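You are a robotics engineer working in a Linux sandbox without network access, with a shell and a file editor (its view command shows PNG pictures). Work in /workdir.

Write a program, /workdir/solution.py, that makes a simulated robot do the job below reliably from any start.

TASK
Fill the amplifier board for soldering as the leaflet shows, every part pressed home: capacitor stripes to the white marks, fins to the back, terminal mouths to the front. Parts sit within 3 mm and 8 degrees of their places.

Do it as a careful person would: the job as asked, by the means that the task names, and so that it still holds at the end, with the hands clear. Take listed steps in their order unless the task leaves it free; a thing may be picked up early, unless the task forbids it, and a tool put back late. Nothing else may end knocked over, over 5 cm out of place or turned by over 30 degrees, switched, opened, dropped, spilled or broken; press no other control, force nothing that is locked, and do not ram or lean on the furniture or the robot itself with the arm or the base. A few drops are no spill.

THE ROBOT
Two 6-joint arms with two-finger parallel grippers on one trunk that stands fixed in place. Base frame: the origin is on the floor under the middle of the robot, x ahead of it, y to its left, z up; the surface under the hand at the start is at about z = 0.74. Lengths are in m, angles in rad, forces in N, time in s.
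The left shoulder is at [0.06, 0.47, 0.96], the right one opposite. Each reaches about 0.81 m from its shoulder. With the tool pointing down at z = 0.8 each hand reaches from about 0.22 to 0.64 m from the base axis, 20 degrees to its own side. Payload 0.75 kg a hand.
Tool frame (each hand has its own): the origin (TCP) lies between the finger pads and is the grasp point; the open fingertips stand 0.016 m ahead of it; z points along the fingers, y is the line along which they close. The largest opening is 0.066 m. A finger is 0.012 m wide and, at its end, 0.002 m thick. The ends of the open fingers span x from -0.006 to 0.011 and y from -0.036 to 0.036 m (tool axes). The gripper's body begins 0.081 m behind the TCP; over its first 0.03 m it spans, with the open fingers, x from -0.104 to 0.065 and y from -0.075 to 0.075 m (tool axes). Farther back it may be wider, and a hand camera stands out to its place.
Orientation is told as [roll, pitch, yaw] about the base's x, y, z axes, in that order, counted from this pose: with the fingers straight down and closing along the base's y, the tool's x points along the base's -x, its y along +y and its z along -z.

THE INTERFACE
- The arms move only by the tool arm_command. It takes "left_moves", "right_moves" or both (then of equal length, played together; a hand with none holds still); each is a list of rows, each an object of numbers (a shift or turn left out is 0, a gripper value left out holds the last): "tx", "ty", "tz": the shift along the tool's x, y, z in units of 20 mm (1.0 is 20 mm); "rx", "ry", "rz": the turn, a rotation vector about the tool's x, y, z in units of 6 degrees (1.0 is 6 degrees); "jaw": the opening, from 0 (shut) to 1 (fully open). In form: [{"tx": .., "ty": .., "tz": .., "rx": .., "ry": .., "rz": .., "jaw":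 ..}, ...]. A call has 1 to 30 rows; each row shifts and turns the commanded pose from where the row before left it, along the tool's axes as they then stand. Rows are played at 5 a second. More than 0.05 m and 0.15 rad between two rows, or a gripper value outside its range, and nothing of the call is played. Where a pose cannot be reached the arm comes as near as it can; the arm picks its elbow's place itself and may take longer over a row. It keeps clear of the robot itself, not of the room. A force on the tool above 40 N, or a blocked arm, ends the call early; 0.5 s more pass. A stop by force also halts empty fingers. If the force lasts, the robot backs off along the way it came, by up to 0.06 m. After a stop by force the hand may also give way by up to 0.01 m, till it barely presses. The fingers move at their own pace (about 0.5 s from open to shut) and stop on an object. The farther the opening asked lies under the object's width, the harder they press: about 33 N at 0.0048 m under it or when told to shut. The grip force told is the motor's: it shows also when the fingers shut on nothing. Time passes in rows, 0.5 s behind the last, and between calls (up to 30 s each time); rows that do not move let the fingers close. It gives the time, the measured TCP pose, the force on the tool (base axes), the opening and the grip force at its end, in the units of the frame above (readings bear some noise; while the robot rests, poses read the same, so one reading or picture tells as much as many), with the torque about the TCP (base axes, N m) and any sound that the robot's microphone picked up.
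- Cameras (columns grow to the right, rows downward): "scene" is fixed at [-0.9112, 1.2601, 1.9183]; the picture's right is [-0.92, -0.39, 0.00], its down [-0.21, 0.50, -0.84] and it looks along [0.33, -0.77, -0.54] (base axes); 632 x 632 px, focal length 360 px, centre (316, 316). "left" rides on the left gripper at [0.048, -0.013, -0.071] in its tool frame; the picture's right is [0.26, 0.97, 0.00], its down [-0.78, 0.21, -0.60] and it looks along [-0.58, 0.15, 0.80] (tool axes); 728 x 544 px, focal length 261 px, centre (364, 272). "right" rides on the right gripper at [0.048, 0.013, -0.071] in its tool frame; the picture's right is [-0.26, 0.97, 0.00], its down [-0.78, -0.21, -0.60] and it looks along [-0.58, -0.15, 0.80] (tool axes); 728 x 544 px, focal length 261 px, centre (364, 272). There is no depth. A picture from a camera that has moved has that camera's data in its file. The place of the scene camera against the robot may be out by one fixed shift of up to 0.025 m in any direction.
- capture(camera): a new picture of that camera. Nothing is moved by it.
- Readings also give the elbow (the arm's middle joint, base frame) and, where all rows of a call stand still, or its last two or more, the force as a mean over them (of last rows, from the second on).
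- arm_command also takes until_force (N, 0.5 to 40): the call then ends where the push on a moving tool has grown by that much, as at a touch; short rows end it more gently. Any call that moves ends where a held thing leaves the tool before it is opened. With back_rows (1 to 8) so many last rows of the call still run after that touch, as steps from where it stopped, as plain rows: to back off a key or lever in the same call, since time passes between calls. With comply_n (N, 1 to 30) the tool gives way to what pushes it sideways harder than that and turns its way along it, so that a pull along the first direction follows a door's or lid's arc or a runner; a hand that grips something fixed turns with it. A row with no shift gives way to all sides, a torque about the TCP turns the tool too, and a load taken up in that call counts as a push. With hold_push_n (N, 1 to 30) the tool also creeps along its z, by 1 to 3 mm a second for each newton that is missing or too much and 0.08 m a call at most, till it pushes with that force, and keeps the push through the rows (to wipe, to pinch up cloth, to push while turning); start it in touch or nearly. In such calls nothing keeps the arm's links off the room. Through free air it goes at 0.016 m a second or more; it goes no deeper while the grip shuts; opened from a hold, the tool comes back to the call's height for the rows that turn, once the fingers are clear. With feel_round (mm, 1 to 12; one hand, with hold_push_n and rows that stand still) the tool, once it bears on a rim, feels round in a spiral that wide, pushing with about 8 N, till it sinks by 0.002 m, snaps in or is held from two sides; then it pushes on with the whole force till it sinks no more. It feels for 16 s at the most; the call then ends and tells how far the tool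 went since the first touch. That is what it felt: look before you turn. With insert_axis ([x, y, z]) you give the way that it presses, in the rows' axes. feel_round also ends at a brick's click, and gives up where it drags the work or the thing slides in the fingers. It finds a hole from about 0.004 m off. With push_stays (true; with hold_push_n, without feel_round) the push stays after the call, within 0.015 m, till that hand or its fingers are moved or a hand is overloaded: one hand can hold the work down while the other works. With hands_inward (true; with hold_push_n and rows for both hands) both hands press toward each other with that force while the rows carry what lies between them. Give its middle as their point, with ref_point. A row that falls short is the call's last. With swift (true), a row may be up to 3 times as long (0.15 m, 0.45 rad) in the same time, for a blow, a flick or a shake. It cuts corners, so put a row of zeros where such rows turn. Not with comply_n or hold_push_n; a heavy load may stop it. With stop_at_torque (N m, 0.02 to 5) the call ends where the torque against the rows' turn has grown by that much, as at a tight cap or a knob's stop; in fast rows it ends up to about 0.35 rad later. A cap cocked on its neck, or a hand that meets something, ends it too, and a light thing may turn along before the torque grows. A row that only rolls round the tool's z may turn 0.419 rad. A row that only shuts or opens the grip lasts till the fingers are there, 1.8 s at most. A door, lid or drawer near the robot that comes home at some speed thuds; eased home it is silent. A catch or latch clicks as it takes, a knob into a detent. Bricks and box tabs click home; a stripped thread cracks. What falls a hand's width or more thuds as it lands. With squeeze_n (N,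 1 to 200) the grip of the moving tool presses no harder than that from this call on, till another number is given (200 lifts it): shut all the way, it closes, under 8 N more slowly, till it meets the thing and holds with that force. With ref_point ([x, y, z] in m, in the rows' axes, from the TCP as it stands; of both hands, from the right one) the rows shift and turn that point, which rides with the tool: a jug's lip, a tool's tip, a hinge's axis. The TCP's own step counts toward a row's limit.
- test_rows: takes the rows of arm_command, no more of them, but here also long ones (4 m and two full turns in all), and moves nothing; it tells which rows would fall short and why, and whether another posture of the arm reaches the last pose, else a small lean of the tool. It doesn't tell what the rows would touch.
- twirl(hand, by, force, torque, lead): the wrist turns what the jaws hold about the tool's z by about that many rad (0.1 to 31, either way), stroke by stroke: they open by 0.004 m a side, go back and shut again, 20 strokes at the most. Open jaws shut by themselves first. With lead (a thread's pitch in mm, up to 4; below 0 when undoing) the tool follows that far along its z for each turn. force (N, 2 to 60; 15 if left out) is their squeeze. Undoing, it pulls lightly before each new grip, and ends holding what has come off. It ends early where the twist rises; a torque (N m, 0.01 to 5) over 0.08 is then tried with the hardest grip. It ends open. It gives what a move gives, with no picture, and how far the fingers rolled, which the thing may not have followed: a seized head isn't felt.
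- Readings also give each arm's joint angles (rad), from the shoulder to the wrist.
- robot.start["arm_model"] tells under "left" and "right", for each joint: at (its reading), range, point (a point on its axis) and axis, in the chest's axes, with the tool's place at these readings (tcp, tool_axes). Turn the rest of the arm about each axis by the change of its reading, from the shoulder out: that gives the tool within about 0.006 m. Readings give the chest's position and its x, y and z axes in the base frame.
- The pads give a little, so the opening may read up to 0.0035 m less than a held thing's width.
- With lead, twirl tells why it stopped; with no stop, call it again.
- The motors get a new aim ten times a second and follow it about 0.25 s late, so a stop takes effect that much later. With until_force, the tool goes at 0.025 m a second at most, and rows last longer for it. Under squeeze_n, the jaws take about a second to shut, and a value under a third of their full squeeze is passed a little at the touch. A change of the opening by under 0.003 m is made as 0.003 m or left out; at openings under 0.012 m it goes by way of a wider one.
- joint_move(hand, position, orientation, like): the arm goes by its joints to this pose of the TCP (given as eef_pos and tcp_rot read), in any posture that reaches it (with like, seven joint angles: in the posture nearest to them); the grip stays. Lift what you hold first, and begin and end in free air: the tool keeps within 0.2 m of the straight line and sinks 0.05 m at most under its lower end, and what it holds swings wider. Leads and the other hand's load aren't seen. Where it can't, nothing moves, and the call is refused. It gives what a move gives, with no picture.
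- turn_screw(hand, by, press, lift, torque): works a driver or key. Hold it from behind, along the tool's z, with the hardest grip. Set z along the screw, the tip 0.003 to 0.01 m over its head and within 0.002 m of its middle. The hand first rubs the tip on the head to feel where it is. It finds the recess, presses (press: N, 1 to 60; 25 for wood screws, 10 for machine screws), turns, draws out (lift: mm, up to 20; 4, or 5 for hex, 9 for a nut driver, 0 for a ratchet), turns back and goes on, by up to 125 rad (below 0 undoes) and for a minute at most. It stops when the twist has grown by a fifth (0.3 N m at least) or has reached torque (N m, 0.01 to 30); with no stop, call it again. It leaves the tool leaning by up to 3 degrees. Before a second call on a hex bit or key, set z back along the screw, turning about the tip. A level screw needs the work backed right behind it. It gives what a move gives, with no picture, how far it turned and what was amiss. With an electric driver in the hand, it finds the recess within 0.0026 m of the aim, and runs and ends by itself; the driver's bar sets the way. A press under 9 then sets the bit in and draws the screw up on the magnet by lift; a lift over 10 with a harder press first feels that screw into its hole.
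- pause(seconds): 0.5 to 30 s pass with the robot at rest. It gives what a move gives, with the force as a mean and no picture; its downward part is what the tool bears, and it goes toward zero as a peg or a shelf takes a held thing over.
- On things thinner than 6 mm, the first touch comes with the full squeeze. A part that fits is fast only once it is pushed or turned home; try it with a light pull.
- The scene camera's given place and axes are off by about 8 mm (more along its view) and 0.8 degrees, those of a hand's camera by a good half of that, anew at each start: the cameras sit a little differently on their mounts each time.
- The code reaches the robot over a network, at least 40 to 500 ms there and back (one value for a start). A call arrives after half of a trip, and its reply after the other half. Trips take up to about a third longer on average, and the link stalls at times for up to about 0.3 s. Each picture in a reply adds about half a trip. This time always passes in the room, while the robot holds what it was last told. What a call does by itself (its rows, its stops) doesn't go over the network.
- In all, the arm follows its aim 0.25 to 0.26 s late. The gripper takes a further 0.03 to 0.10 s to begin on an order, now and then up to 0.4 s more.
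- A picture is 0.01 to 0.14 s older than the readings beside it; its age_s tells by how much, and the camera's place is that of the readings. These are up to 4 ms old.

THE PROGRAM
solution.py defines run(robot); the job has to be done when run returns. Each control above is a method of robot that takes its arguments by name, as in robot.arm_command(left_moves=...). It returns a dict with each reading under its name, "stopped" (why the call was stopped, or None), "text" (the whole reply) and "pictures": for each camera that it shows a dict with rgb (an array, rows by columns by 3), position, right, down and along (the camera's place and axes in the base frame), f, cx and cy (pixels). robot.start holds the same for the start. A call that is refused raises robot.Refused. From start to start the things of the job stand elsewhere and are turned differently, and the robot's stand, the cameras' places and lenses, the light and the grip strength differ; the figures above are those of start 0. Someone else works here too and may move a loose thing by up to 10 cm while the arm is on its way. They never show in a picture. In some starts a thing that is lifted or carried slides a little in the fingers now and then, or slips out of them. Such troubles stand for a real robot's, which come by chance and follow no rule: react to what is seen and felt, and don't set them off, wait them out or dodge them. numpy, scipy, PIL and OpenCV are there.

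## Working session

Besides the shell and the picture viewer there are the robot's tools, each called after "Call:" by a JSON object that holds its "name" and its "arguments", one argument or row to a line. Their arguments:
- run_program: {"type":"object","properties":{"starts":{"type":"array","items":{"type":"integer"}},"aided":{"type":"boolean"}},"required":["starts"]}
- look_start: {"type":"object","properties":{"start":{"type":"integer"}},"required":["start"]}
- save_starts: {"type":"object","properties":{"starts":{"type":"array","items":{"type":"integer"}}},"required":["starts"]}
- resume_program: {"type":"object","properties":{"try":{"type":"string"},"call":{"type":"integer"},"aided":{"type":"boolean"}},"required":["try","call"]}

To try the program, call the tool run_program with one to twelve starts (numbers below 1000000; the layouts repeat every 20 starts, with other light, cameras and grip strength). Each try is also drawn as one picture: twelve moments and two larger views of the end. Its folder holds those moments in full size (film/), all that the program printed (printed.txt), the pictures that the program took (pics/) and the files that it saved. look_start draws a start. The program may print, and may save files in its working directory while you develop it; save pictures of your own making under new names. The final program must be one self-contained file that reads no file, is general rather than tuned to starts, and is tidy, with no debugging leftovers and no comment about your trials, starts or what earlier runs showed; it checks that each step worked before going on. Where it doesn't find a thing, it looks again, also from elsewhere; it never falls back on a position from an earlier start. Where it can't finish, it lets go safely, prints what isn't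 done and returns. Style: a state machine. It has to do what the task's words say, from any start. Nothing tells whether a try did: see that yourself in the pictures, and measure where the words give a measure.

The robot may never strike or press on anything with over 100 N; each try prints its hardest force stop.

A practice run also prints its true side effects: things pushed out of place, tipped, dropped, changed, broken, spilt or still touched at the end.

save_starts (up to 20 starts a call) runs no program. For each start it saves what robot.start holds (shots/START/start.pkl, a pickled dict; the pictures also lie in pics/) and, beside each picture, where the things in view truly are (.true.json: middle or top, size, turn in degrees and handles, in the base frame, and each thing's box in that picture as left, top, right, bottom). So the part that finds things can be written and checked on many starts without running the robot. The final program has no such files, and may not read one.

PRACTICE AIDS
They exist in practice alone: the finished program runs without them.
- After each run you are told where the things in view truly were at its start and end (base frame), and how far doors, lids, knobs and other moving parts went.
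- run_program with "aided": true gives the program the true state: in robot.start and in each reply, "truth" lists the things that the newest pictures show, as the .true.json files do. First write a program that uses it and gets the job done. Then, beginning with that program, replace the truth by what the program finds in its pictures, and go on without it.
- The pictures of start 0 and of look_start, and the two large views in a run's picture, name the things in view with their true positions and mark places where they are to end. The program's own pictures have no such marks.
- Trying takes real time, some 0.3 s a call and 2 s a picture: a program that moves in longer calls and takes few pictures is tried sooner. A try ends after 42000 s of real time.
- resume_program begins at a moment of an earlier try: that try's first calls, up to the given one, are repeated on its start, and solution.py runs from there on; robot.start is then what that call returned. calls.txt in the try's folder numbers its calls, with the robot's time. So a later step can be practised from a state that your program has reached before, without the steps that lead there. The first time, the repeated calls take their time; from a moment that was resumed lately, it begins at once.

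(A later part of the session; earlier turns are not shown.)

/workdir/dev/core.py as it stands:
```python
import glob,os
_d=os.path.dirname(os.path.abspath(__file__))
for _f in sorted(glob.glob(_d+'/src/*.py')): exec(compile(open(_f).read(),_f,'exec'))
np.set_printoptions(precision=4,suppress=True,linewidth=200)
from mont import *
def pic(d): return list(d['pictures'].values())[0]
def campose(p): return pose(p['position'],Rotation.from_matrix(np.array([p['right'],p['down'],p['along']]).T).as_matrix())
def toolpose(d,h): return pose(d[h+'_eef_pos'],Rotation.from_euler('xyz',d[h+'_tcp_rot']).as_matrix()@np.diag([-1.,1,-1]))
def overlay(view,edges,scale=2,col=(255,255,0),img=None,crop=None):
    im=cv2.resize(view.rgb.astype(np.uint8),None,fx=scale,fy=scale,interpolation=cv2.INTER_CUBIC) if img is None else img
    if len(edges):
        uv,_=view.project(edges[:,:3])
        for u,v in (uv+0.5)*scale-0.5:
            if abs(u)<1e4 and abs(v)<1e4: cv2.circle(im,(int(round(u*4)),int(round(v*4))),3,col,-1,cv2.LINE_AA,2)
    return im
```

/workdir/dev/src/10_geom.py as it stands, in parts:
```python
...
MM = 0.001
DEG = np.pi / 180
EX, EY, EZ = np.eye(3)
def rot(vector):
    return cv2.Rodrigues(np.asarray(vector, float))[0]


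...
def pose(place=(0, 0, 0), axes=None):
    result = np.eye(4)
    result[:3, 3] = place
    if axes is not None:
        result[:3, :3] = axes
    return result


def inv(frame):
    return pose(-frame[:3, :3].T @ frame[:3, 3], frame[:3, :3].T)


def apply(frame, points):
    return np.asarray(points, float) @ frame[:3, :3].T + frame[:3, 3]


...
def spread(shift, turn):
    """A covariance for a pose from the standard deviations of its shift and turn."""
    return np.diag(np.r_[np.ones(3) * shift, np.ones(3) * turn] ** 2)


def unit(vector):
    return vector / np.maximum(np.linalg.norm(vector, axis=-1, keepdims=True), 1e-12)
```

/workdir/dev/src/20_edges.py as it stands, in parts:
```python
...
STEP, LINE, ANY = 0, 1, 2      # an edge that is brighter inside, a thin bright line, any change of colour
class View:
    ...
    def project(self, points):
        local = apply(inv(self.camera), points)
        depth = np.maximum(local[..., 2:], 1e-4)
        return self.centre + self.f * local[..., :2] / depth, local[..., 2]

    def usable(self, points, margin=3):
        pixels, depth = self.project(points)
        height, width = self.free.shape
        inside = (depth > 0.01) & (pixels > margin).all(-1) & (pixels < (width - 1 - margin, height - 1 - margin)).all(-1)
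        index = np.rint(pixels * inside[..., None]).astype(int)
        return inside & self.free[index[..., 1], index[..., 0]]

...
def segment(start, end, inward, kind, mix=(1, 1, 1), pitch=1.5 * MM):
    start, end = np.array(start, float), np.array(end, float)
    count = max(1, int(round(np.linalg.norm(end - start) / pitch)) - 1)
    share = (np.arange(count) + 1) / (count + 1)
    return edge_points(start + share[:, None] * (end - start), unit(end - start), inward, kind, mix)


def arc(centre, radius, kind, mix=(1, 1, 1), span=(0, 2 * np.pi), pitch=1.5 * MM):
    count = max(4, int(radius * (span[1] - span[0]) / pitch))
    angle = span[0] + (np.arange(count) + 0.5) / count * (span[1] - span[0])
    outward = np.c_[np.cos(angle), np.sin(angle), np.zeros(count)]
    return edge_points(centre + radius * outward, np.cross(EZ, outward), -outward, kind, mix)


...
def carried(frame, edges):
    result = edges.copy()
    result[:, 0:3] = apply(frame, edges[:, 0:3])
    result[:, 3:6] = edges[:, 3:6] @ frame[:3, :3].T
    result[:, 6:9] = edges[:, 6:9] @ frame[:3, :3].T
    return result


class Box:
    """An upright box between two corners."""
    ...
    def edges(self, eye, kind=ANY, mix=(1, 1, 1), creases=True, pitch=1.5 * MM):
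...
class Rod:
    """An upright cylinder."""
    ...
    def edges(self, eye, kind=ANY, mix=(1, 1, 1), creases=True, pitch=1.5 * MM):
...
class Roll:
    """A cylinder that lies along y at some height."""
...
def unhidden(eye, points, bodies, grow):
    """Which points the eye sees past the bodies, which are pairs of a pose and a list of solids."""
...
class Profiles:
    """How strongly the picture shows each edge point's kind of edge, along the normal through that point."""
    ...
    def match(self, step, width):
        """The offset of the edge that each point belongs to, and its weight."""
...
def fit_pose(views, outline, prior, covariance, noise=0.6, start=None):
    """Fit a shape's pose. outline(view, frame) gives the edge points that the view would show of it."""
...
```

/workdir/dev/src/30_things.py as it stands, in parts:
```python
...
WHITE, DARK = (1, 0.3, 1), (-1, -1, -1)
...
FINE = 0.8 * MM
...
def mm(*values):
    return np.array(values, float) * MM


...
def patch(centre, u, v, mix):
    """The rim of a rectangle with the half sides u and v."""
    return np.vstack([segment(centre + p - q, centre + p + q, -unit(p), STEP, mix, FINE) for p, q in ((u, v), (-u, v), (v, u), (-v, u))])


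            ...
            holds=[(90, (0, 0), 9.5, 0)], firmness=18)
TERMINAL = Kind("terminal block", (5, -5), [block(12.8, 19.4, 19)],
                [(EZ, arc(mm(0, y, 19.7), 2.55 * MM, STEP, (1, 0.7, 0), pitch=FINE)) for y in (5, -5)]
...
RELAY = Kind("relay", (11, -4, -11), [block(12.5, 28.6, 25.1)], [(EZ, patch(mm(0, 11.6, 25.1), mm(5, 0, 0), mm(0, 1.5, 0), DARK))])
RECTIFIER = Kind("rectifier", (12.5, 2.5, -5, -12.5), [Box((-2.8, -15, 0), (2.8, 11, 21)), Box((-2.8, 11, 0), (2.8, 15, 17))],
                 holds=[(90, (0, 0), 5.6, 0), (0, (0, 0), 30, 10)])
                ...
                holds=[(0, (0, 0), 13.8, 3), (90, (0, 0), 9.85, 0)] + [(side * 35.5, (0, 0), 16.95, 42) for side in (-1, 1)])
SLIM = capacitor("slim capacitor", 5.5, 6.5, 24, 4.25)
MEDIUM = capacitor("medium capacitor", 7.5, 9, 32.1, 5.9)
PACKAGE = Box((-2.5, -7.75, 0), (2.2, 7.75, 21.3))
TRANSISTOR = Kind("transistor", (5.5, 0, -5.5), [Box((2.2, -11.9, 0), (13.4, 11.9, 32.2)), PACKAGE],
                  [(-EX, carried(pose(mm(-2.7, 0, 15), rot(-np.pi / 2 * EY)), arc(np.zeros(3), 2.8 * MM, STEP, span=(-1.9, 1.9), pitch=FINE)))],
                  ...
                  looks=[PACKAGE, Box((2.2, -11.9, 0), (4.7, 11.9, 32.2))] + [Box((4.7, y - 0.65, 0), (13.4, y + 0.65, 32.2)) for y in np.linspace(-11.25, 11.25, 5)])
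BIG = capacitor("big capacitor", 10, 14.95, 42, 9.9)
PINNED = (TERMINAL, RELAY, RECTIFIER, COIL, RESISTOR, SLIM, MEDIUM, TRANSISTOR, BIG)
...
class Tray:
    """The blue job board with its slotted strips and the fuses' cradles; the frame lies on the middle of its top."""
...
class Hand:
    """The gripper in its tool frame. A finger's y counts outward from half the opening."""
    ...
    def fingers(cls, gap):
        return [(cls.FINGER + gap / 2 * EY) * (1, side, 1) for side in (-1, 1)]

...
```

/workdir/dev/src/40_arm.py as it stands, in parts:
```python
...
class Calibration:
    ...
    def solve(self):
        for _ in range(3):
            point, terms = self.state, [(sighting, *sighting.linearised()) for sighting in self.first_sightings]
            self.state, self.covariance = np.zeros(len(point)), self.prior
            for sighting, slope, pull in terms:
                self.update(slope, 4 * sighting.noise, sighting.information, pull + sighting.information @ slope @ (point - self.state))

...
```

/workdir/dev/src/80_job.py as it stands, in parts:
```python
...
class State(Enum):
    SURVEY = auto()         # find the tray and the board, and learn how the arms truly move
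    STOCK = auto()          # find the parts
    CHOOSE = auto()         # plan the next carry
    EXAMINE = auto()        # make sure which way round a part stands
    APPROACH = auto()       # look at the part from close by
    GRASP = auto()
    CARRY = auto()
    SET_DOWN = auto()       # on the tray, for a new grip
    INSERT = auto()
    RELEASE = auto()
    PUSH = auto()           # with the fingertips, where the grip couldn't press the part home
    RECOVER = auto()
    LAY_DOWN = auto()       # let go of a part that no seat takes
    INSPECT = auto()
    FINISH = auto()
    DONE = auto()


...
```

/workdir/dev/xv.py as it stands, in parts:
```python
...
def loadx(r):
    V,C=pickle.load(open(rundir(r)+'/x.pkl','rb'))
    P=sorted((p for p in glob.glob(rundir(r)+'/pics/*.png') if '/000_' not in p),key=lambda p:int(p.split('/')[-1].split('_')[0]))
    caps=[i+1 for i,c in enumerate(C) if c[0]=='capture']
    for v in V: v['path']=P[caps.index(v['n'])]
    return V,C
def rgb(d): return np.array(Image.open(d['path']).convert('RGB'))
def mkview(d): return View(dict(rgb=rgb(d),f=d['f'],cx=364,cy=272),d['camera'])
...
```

View /tmp/m.png

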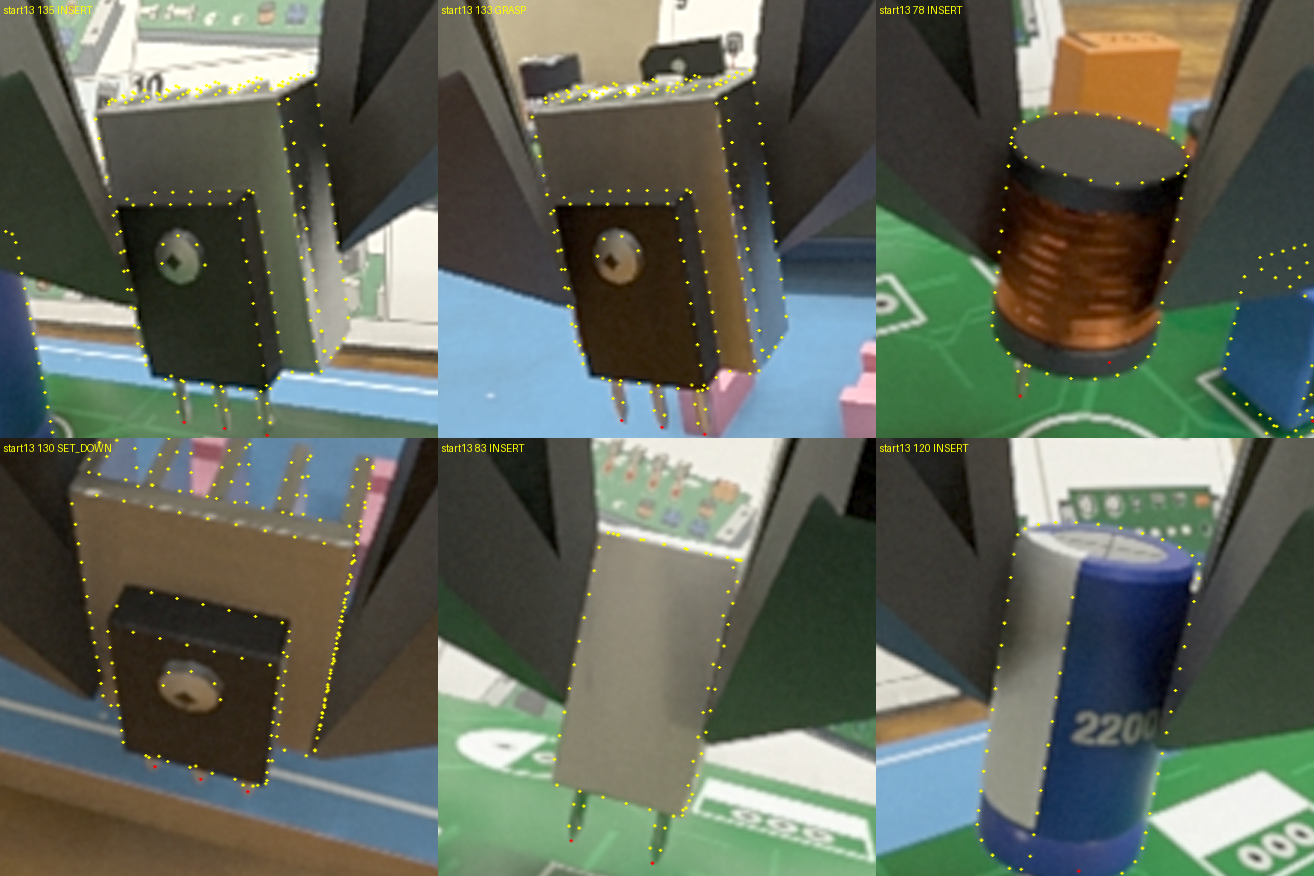

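```bash
cd /workdir/dev; cat > sh1.py <<'EOF'
from xv import *
def trans(p):
    P=Box((p['px'],-p['py'],p['p0']),(p['x0'],p['py'],p['pz']))
    looks=[P,Box((p['x0'],-p['hy'],p['z0']),(p['x1'],p['hy'],p['hz']))]+[Box((p['x1'],y-p['ft'],p['z0']),(p['x2'],y+p['ft'],p['hz'])) for y in np.linspace(-p['fy'],p['fy'],5)]
    marks=[(-EX,carried(pose(mm(p['sx'],0,p['sz']),rot(-np.pi/2*EY)),arc(np.zeros(3),p['sr']*MM,STEP,span=(-np.pi,np.pi),pitch=FINE)))]
    wires=[Rod(p['wr'],-6.3,0.8,y=y*p['wy']) for y in(1,0,-1)]
    return looks,marks,wires
P0=dict(px=-2.5,py=7.75,p0=0,pz=21.3,x0=2.2,x1=4.7,x2=13.4,hy=11.9,hz=32.2,z0=0,ft=.65,fy=11.25,sx=-2.7,sz=15,sr=2.8,wr=.55,wy=5.5)
def raw(m,eye):
    looks,marks,wires=m
    rows=[s.edges(eye,pitch=FINE) for s in looks]+[s[np.abs(s[:,5])>.5] for s in(w.edges(eye,pitch=FINE) for w in wires)]+[e for n,e in marks if unit(eye-e[0,:3])@n>.33]
    return np.vstack(rows)
data=[]
for r in ['023_start%d'%s for s in(3,4,5,7,8,9,11,13)]:
    V,_=loadx(r); c=0
    for i,d in enumerate(V):
        for n,F,h in d['parts']:
            if n=='transistor' and (h and d['tag'] in('CARRY','GRASP') or d['tag']=='APPROACH' and np.linalg.norm(F[:2,3]-d['tool'][:2,3])<.03) and c<9:
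                v=mkview(d); m=np.zeros(v.free.shape,np.uint8)
                for f in Hand.fingers(d['gap']): cv2.fillConvexPoly(m,cv2.convexHull(np.clip(v.project(apply(d['tool'],f))[0],-3000,3000).astype(np.int32)),1)
                v.free=cv2.dilate(m,np.ones((7,7),np.uint8))==0
                v.rgb=v.rgb.astype(np.float32); data.append([v,F,(r,i),[] if h else [(d['tray'],Tray.solids)]]); c+=1
print(len(data))
p=dict(P0); keys=[k for k in p if k not in('p0',)]
for it in range(5):
    m=trans(p); N=np.eye(len(keys))/.7**2; g=np.array([(P0[k]-p[k])/.7**2 for k in keys]); ag=[]
    for item in data:
        v,F,tag,oth=item
        def outl(view,F,full=False):
            eye=apply(inv(F),view.camera[:3,3]); R=raw(m,eye); W=carried(F,R)
            ok=unhidden(eye,R[:,:3],[(np.eye(4),m[0])],-.4*MM)&view.usable(W[:,:3])&unhidden(view.camera[:3,3],W[:,:3],oth,-.5*MM)
            return (W,ok,eye) if full else W[ok]
        f=fit_pose([v],outl,F,spread(.8*MM,1.5*DEG)); F=item[1]=f.frame; ag.append(f.agreement)
        if f.agreement<.36: continue
        W,ok,eye=outl(v,F,True); pr=Profiles(v,W[ok],F[:3,3],5); found,w=pr.match(np.zeros(6),1.5 if it<3 else .8)
        J=[]
        for k in keys:
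            R2=raw(trans({**p,k:p[k]+1e-4}),eye)
            J.append(((v.project(apply(F,R2[ok][pr.index,:3]))[0]-pr.pixels)*pr.normal).sum(1)/1e-4 if len(R2)==len(W) else np.zeros(len(w)))
        J=np.array(J).T; A=pr.jacobian; H=A.T@(A*w[:,None])+np.diag([1/.003**2]*3+[1/.05**2]*3)
        B=A.T@(J*w[:,None]); N+=J.T@(J*w[:,None])-B.T@np.linalg.solve(H,B); g+=J.T@(found*w)-B.T@np.linalg.solve(H,A.T@(found*w))
    s=np.linalg.solve(N,g)
    for k,x in zip(keys,s): p[k]+=1.3*x
    print('%.3f'%np.mean(ag),'%.2f'%np.min(ag),' '.join('%s=%.2f'%kv for kv in p.items()),flush=True)
EOF
time python3 sh1.py
```

```text
63
0.465 0.37 px=-2.56 py=7.66 p0=0.00 pz=21.51 x0=2.13 x1=4.47 x2=13.32 hy=11.93 hz=32.15 z0=0.03 ft=0.89 fy=11.17 sx=-3.44 sz=15.72 sr=2.87 wr=0.71 wy=5.47
0.538 0.37 px=-2.60 py=7.65 p0=0.00 pz=21.60 x0=2.16 x1=4.49 x2=13.45 hy=11.93 hz=31.97 z0=-0.02 ft=0.88 fy=11.19 sx=-3.69 sz=15.88 sr=2.87 wr=0.75 wy=5.49
0.561 0.39 px=-2.55 py=7.64 p0=0.00 pz=21.71 x0=2.24 x1=4.59 x2=13.61 hy=11.93 hz=31.87 z0=-0.06 ft=0.87 fy=11.19 sx=-3.73 sz=16.02 sr=2.84 wr=0.75 wy=5.49
0.579 0.43 px=-2.56 py=7.62 p0=0.00 pz=21.73 x0=2.26 x1=4.70 x2=13.66 hy=11.92 hz=31.82 z0=-0.10 ft=0.87 fy=11.17 sx=-3.73 sz=16.01 sr=2.80 wr=0.75 wy=5.49
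0.585 0.40 px=-2.55 py=7.62 p0=0.00 pz=21.73 x0=2.28 x1=4.76 x2=13.68 hy=11.91 hz=31.79 z0=-0.13 ft=0.87 fy=11.16 sx=-3.70 sz=15.99 sr=2.79 wr=0.75 wy=5.49
real	0m30.037s
user	0m56.482s
sys	0m0.344s
```

```bash
cd /workdir/dev; cat > sh2.py <<'EOF'
from xv import *
def wires(p,ys): return [Rod(p['wr'],-6.3,0.8,y=y*p['ws']) for y in ys]
def blk(p): return Box((-p['d']/2+p['ox'],-p['w']/2,p['z0']),(p['d']/2+p['ox'],p['w']/2,p['h']))
def term(p): return [blk(p)],[(EZ,arc(mm(p['sx'],y,p['sz']),p['sr']*MM,STEP,(1,.7,0),pitch=FINE)) for y in(5,-5)]+[(-EX,patch(mm(-p['d']/2,y,p['mz']),mm(0,p['mw'],0),mm(0,0,p['mh']),(0,-.3,-1))) for y in(5,-5)],wires(p,(5,-5)),True
def relay(p): return [blk(p)],[(EZ,patch(mm(0,p['my'],p['h']),mm(p['mx'],0,0),mm(0,p['mw'],0),DARK))],wires(p,(11,-4,-11)),True
def res(p): return [blk(p)],[],wires(p,(4.5,-4.5)),True
def rect(p): return [Box((-p['d'],-p['w'],p['z0']),(p['d'],p['y1'],p['h'])),Box((-p['d'],p['y1'],p['z0']),(p['d'],p['w'],p['h2']))],[],wires(p,(12.5,2.5,-5,-12.5)),True
def coil(p):
    marks=[]
    for a in np.arange(0,360,15)*DEG:
        for z,up in((p['za'],1),(p['zb'],-1)):
            e=arc(mm(0,0,z),p['r']*MM,STEP,(1,0.2,-.6),(a-7.5*DEG,a+7.5*DEG),FINE); e[:,6:9]=up*EZ; marks.append((rot(a*EZ)@EX,e))
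    return [Rod(p['r'],p['z0'],p['h'])],marks,wires(p,(6,-6)),True
def cap(pitch):
    def f(p):
        radius,height,lid=p['r'],p['h'],p['lid']
        top,stripe,bright=mm(0,0,p['top']),p['st']/radius,(1,1,.5)
        marks=[(EZ,arc(top,lid*MM,STEP,bright,(np.pi/2+.7,2.5*np.pi-.7),FINE))]
        for side in(-1,1):
            outward=np.array([side*np.sin(stripe),np.cos(stripe),0]); inward,spoke=side*np.cross(EZ,outward),unit(np.array([1.,side,0]))*.87*lid*MM
            marks+=[(EZ,segment(top+outward*lid*MM,top+outward*(radius-.6)*MM,inward,STEP,bright,FINE)),(outward,segment((outward*radius+2*EZ)*MM,(outward*radius+(height-1)*EZ)*MM,inward,STEP,bright,FINE)),(EZ,segment(top-spoke,top+spoke,np.cross(EZ,spoke),LINE,DARK,FINE))]
        return [Rod(radius,p['z0'],height)],marks,wires(p,(pitch/2,-pitch/2)),False
    return f
def fuse(p): return [Roll(p['r'],p['a'],p['b'],5),Roll(p['r'],-p['b'],-p['a'],5),Roll(p['g'],-p['a'],p['a'],5)],[],[],True
W=dict(wr=.55,ws=1.)
C=lambda r,h,l:dict(r=r-.07,h=h*.98,top=h+.15,lid=l,st=33*DEG*r,z0=.4,**W)
M={'terminal block':(term,dict(d=12.8,w=19.4,h=19,z0=0,ox=0,sx=0,sz=19.7,sr=2.55,mz=6,mw=3.2,mh=3.6,**W)),'relay':(relay,dict(d=12.5,w=28.6,h=25.1,z0=0,ox=0,my=11.6,mx=5,mw=1.5,**W)),
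 'resistor':(res,dict(d=9.85,w=13.8,h=26,z0=0,ox=0,**W)),'rectifier':(rect,dict(d=2.8,w=15,y1=11,h=21,h2=17,z0=0,**W)),'coil':(coil,dict(r=8.85,h=21.1,z0=0,za=3.55,zb=18,**W)),
 'slim capacitor':(cap(5.5),C(6.5,24,4.25)),'medium capacitor':(cap(7.5),C(9,32.1,5.9)),'big capacitor':(cap(10),C(14.95,42,9.9)),'fuse':(fuse,dict(r=4.95,a=9.6,b=18.9,g=4.7))}
def raw(m,eye):
    looks,marks,ws,cr=m
    rows=[s.edges(eye,pitch=FINE,creases=cr) for s in looks]+[s[np.abs(s[:,5])>.5] for s in(w.edges(eye,pitch=FINE) for w in ws)]+[e for n,e in marks if unit(eye-e[0,:3])@n>.33]
    return np.vstack(rows)
X=[loadx('023_start%d'%s)[0] for s in(3,4,5,7,8,9,11,13)]
for name in sys.argv[1:] or M:
    make,P0=M[name]; data=[]
    for V in X:
        c=0
        for i,d in enumerate(V):
            for n,F,h in d['parts']:
                if n==name and (h and d['tag'] in('CARRY','GRASP') or d['tag']=='APPROACH' and np.linalg.norm(F[:2,3]-d['tool'][:2,3])<.015) and c<7:
                    v=mkview(d); m=np.zeros(v.free.shape,np.uint8)
                    for f in Hand.fingers(d['gap']): cv2.fillConvexPoly(m,cv2.convexHull(np.clip(v.project(apply(d['tool'],f))[0],-3000,3000).astype(np.int32)),1)
                    v.free=cv2.dilate(m,np.ones((7,7),np.uint8))==0
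                    data.append([v,F,[] if h else [(d['tray'],Tray.solids)]]); c+=1
    p=dict(P0); keys=[k for k in p if k not in('z0',)]; sig=np.array([.02 if k=='ws' else .3 for k in keys])
    print(name,len(data),' '.join('%s=%.2f'%kv for kv in p.items()))
    for it in range(5):
        m=make(p); N=np.diag(1/sig**2)*10; g=N@np.array([P0[k]-p[k] for k in keys]); ag=[]
        for item in data:
            v,F,oth=item
            def outl(view,F,full=False):
                eye=apply(inv(F),view.camera[:3,3]); R=raw(m,eye); W=carried(F,R)
                ok=unhidden(eye,R[:,:3],[(np.eye(4),m[0])],-.4*MM)&view.usable(W[:,:3])&unhidden(view.camera[:3,3],W[:,:3],oth,-.5*MM)
                return (W,ok,eye) if full else W[ok]
            f=fit_pose([v],outl,F,spread(.5*MM,1.5*DEG)); F=item[1]=f.frame; ag.append(f.agreement)
            if f.agreement<.36: continue
            W_,ok,eye=outl(v,F,True); pr=Profiles(v,W_[ok],F[:3,3],5); found,w=pr.match(np.zeros(6),1.5 if it<3 else .8)
            J=[]
            for k in keys:
                R2=raw(make({**p,k:p[k]+1e-5}),eye)
                J.append(((v.project(apply(F,R2[ok][pr.index,:3]))[0]-pr.pixels)*pr.normal).sum(1)/1e-5 if len(R2)==len(W_) else np.zeros(len(w)))
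            J=np.array(J).T; A=pr.jacobian; H=A.T@(A*w[:,None])+np.diag([1/.001**2]*3+[1/.03**2]*3)
            B=A.T@(J*w[:,None]); N+=J.T@(J*w[:,None])-B.T@np.linalg.solve(H,B); g+=J.T@(found*w)-B.T@np.linalg.solve(H,A.T@(found*w))
        if it in(0,4): print('  %.3f'%np.mean(ag),'%.2f'%np.min(ag),' '.join('%s=%.2f'%kv for kv in p.items())*(it>0),flush=True)
        for k,x in zip(keys,np.linalg.solve(N,g)): p[k]+=1.2*x
EOF
time python3 sh2.py
```

```text
terminal block 50 d=12.80 w=19.40 h=19.00 z0=0.00 ox=0.00 sx=0.00 sz=19.70 sr=2.55 mz=6.00 mw=3.20 mh=3.60 wr=0.55 ws=1.00
  0.554 0.41 
  0.599 0.47 d=12.69 w=19.52 h=18.69 z0=0.00 ox=0.08 sx=-0.04 sz=19.83 sr=2.75 mz=5.99 mw=3.20 mh=3.58 wr=0.55 ws=1.00
relay 53 d=12.50 w=28.60 h=25.10 z0=0.00 ox=0.00 my=11.60 mx=5.00 mw=1.50 wr=0.55 ws=1.00
  0.710 0.43 
  0.743 0.44 d=12.50 w=28.65 h=25.01 z0=0.00 ox=-0.18 my=11.39 mx=5.00 mw=1.46 wr=0.56 ws=1.00
resistor 56 d=9.85 w=13.80 h=26.00 z0=0.00 ox=0.00 wr=0.55 ws=1.00
  0.610 0.10 
  0.626 0.15 d=9.86 w=13.88 h=26.00 z0=0.00 ox=0.04 wr=0.71 ws=1.00
rectifier 28 d=2.80 w=15.00 y1=11.00 h=21.00 h2=17.00 z0=0.00 wr=0.55 ws=1.00
  0.653 0.45 
  0.670 0.49 d=2.81 w=15.00 y1=11.00 h=20.90 h2=17.02 z0=0.00 wr=0.76 ws=1.00
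coil 51 r=8.85 h=21.10 z0=0.00 za=3.55 zb=18.00 wr=0.55 ws=1.00
  0.642 0.34 
  0.690 0.34 r=8.83 h=21.12 z0=0.00 za=3.74 zb=17.87 wr=0.64 ws=1.00
slim capacitor 42 r=6.43 h=23.52 top=24.15 lid=4.25 st=3.74 z0=0.40 wr=0.55 ws=1.00
  0.649 0.51 
  0.659 0.53 r=6.37 h=23.76 top=23.95 lid=4.28 st=3.67 z0=0.40 wr=0.61 ws=1.00
medium capacitor 41 r=8.93 h=31.46 top=32.25 lid=5.90 st=5.18 z0=0.40 wr=0.55 ws=1.00
  0.662 0.53 
  0.695 0.57 r=8.87 h=31.71 top=32.05 lid=5.89 st=5.17 z0=0.40 wr=0.65 ws=1.00
big capacitor 49 r=14.88 h=41.16 top=42.15 lid=9.90 st=8.61 z0=0.40 wr=0.55 ws=1.00
  0.702 0.56 
  0.708 0.57 r=14.91 h=41.14 top=42.14 lid=9.95 st=8.49 z0=0.40 wr=0.55 ws=1.00
fuse 54 r=4.95 a=9.60 b=18.90 g=4.70
  0.602 0.49 
  0.620 0.50 r=4.98 a=9.64 b=18.78 g=4.78
real	0m55.844s
user	1m42.497s
sys	0m0.459s
```

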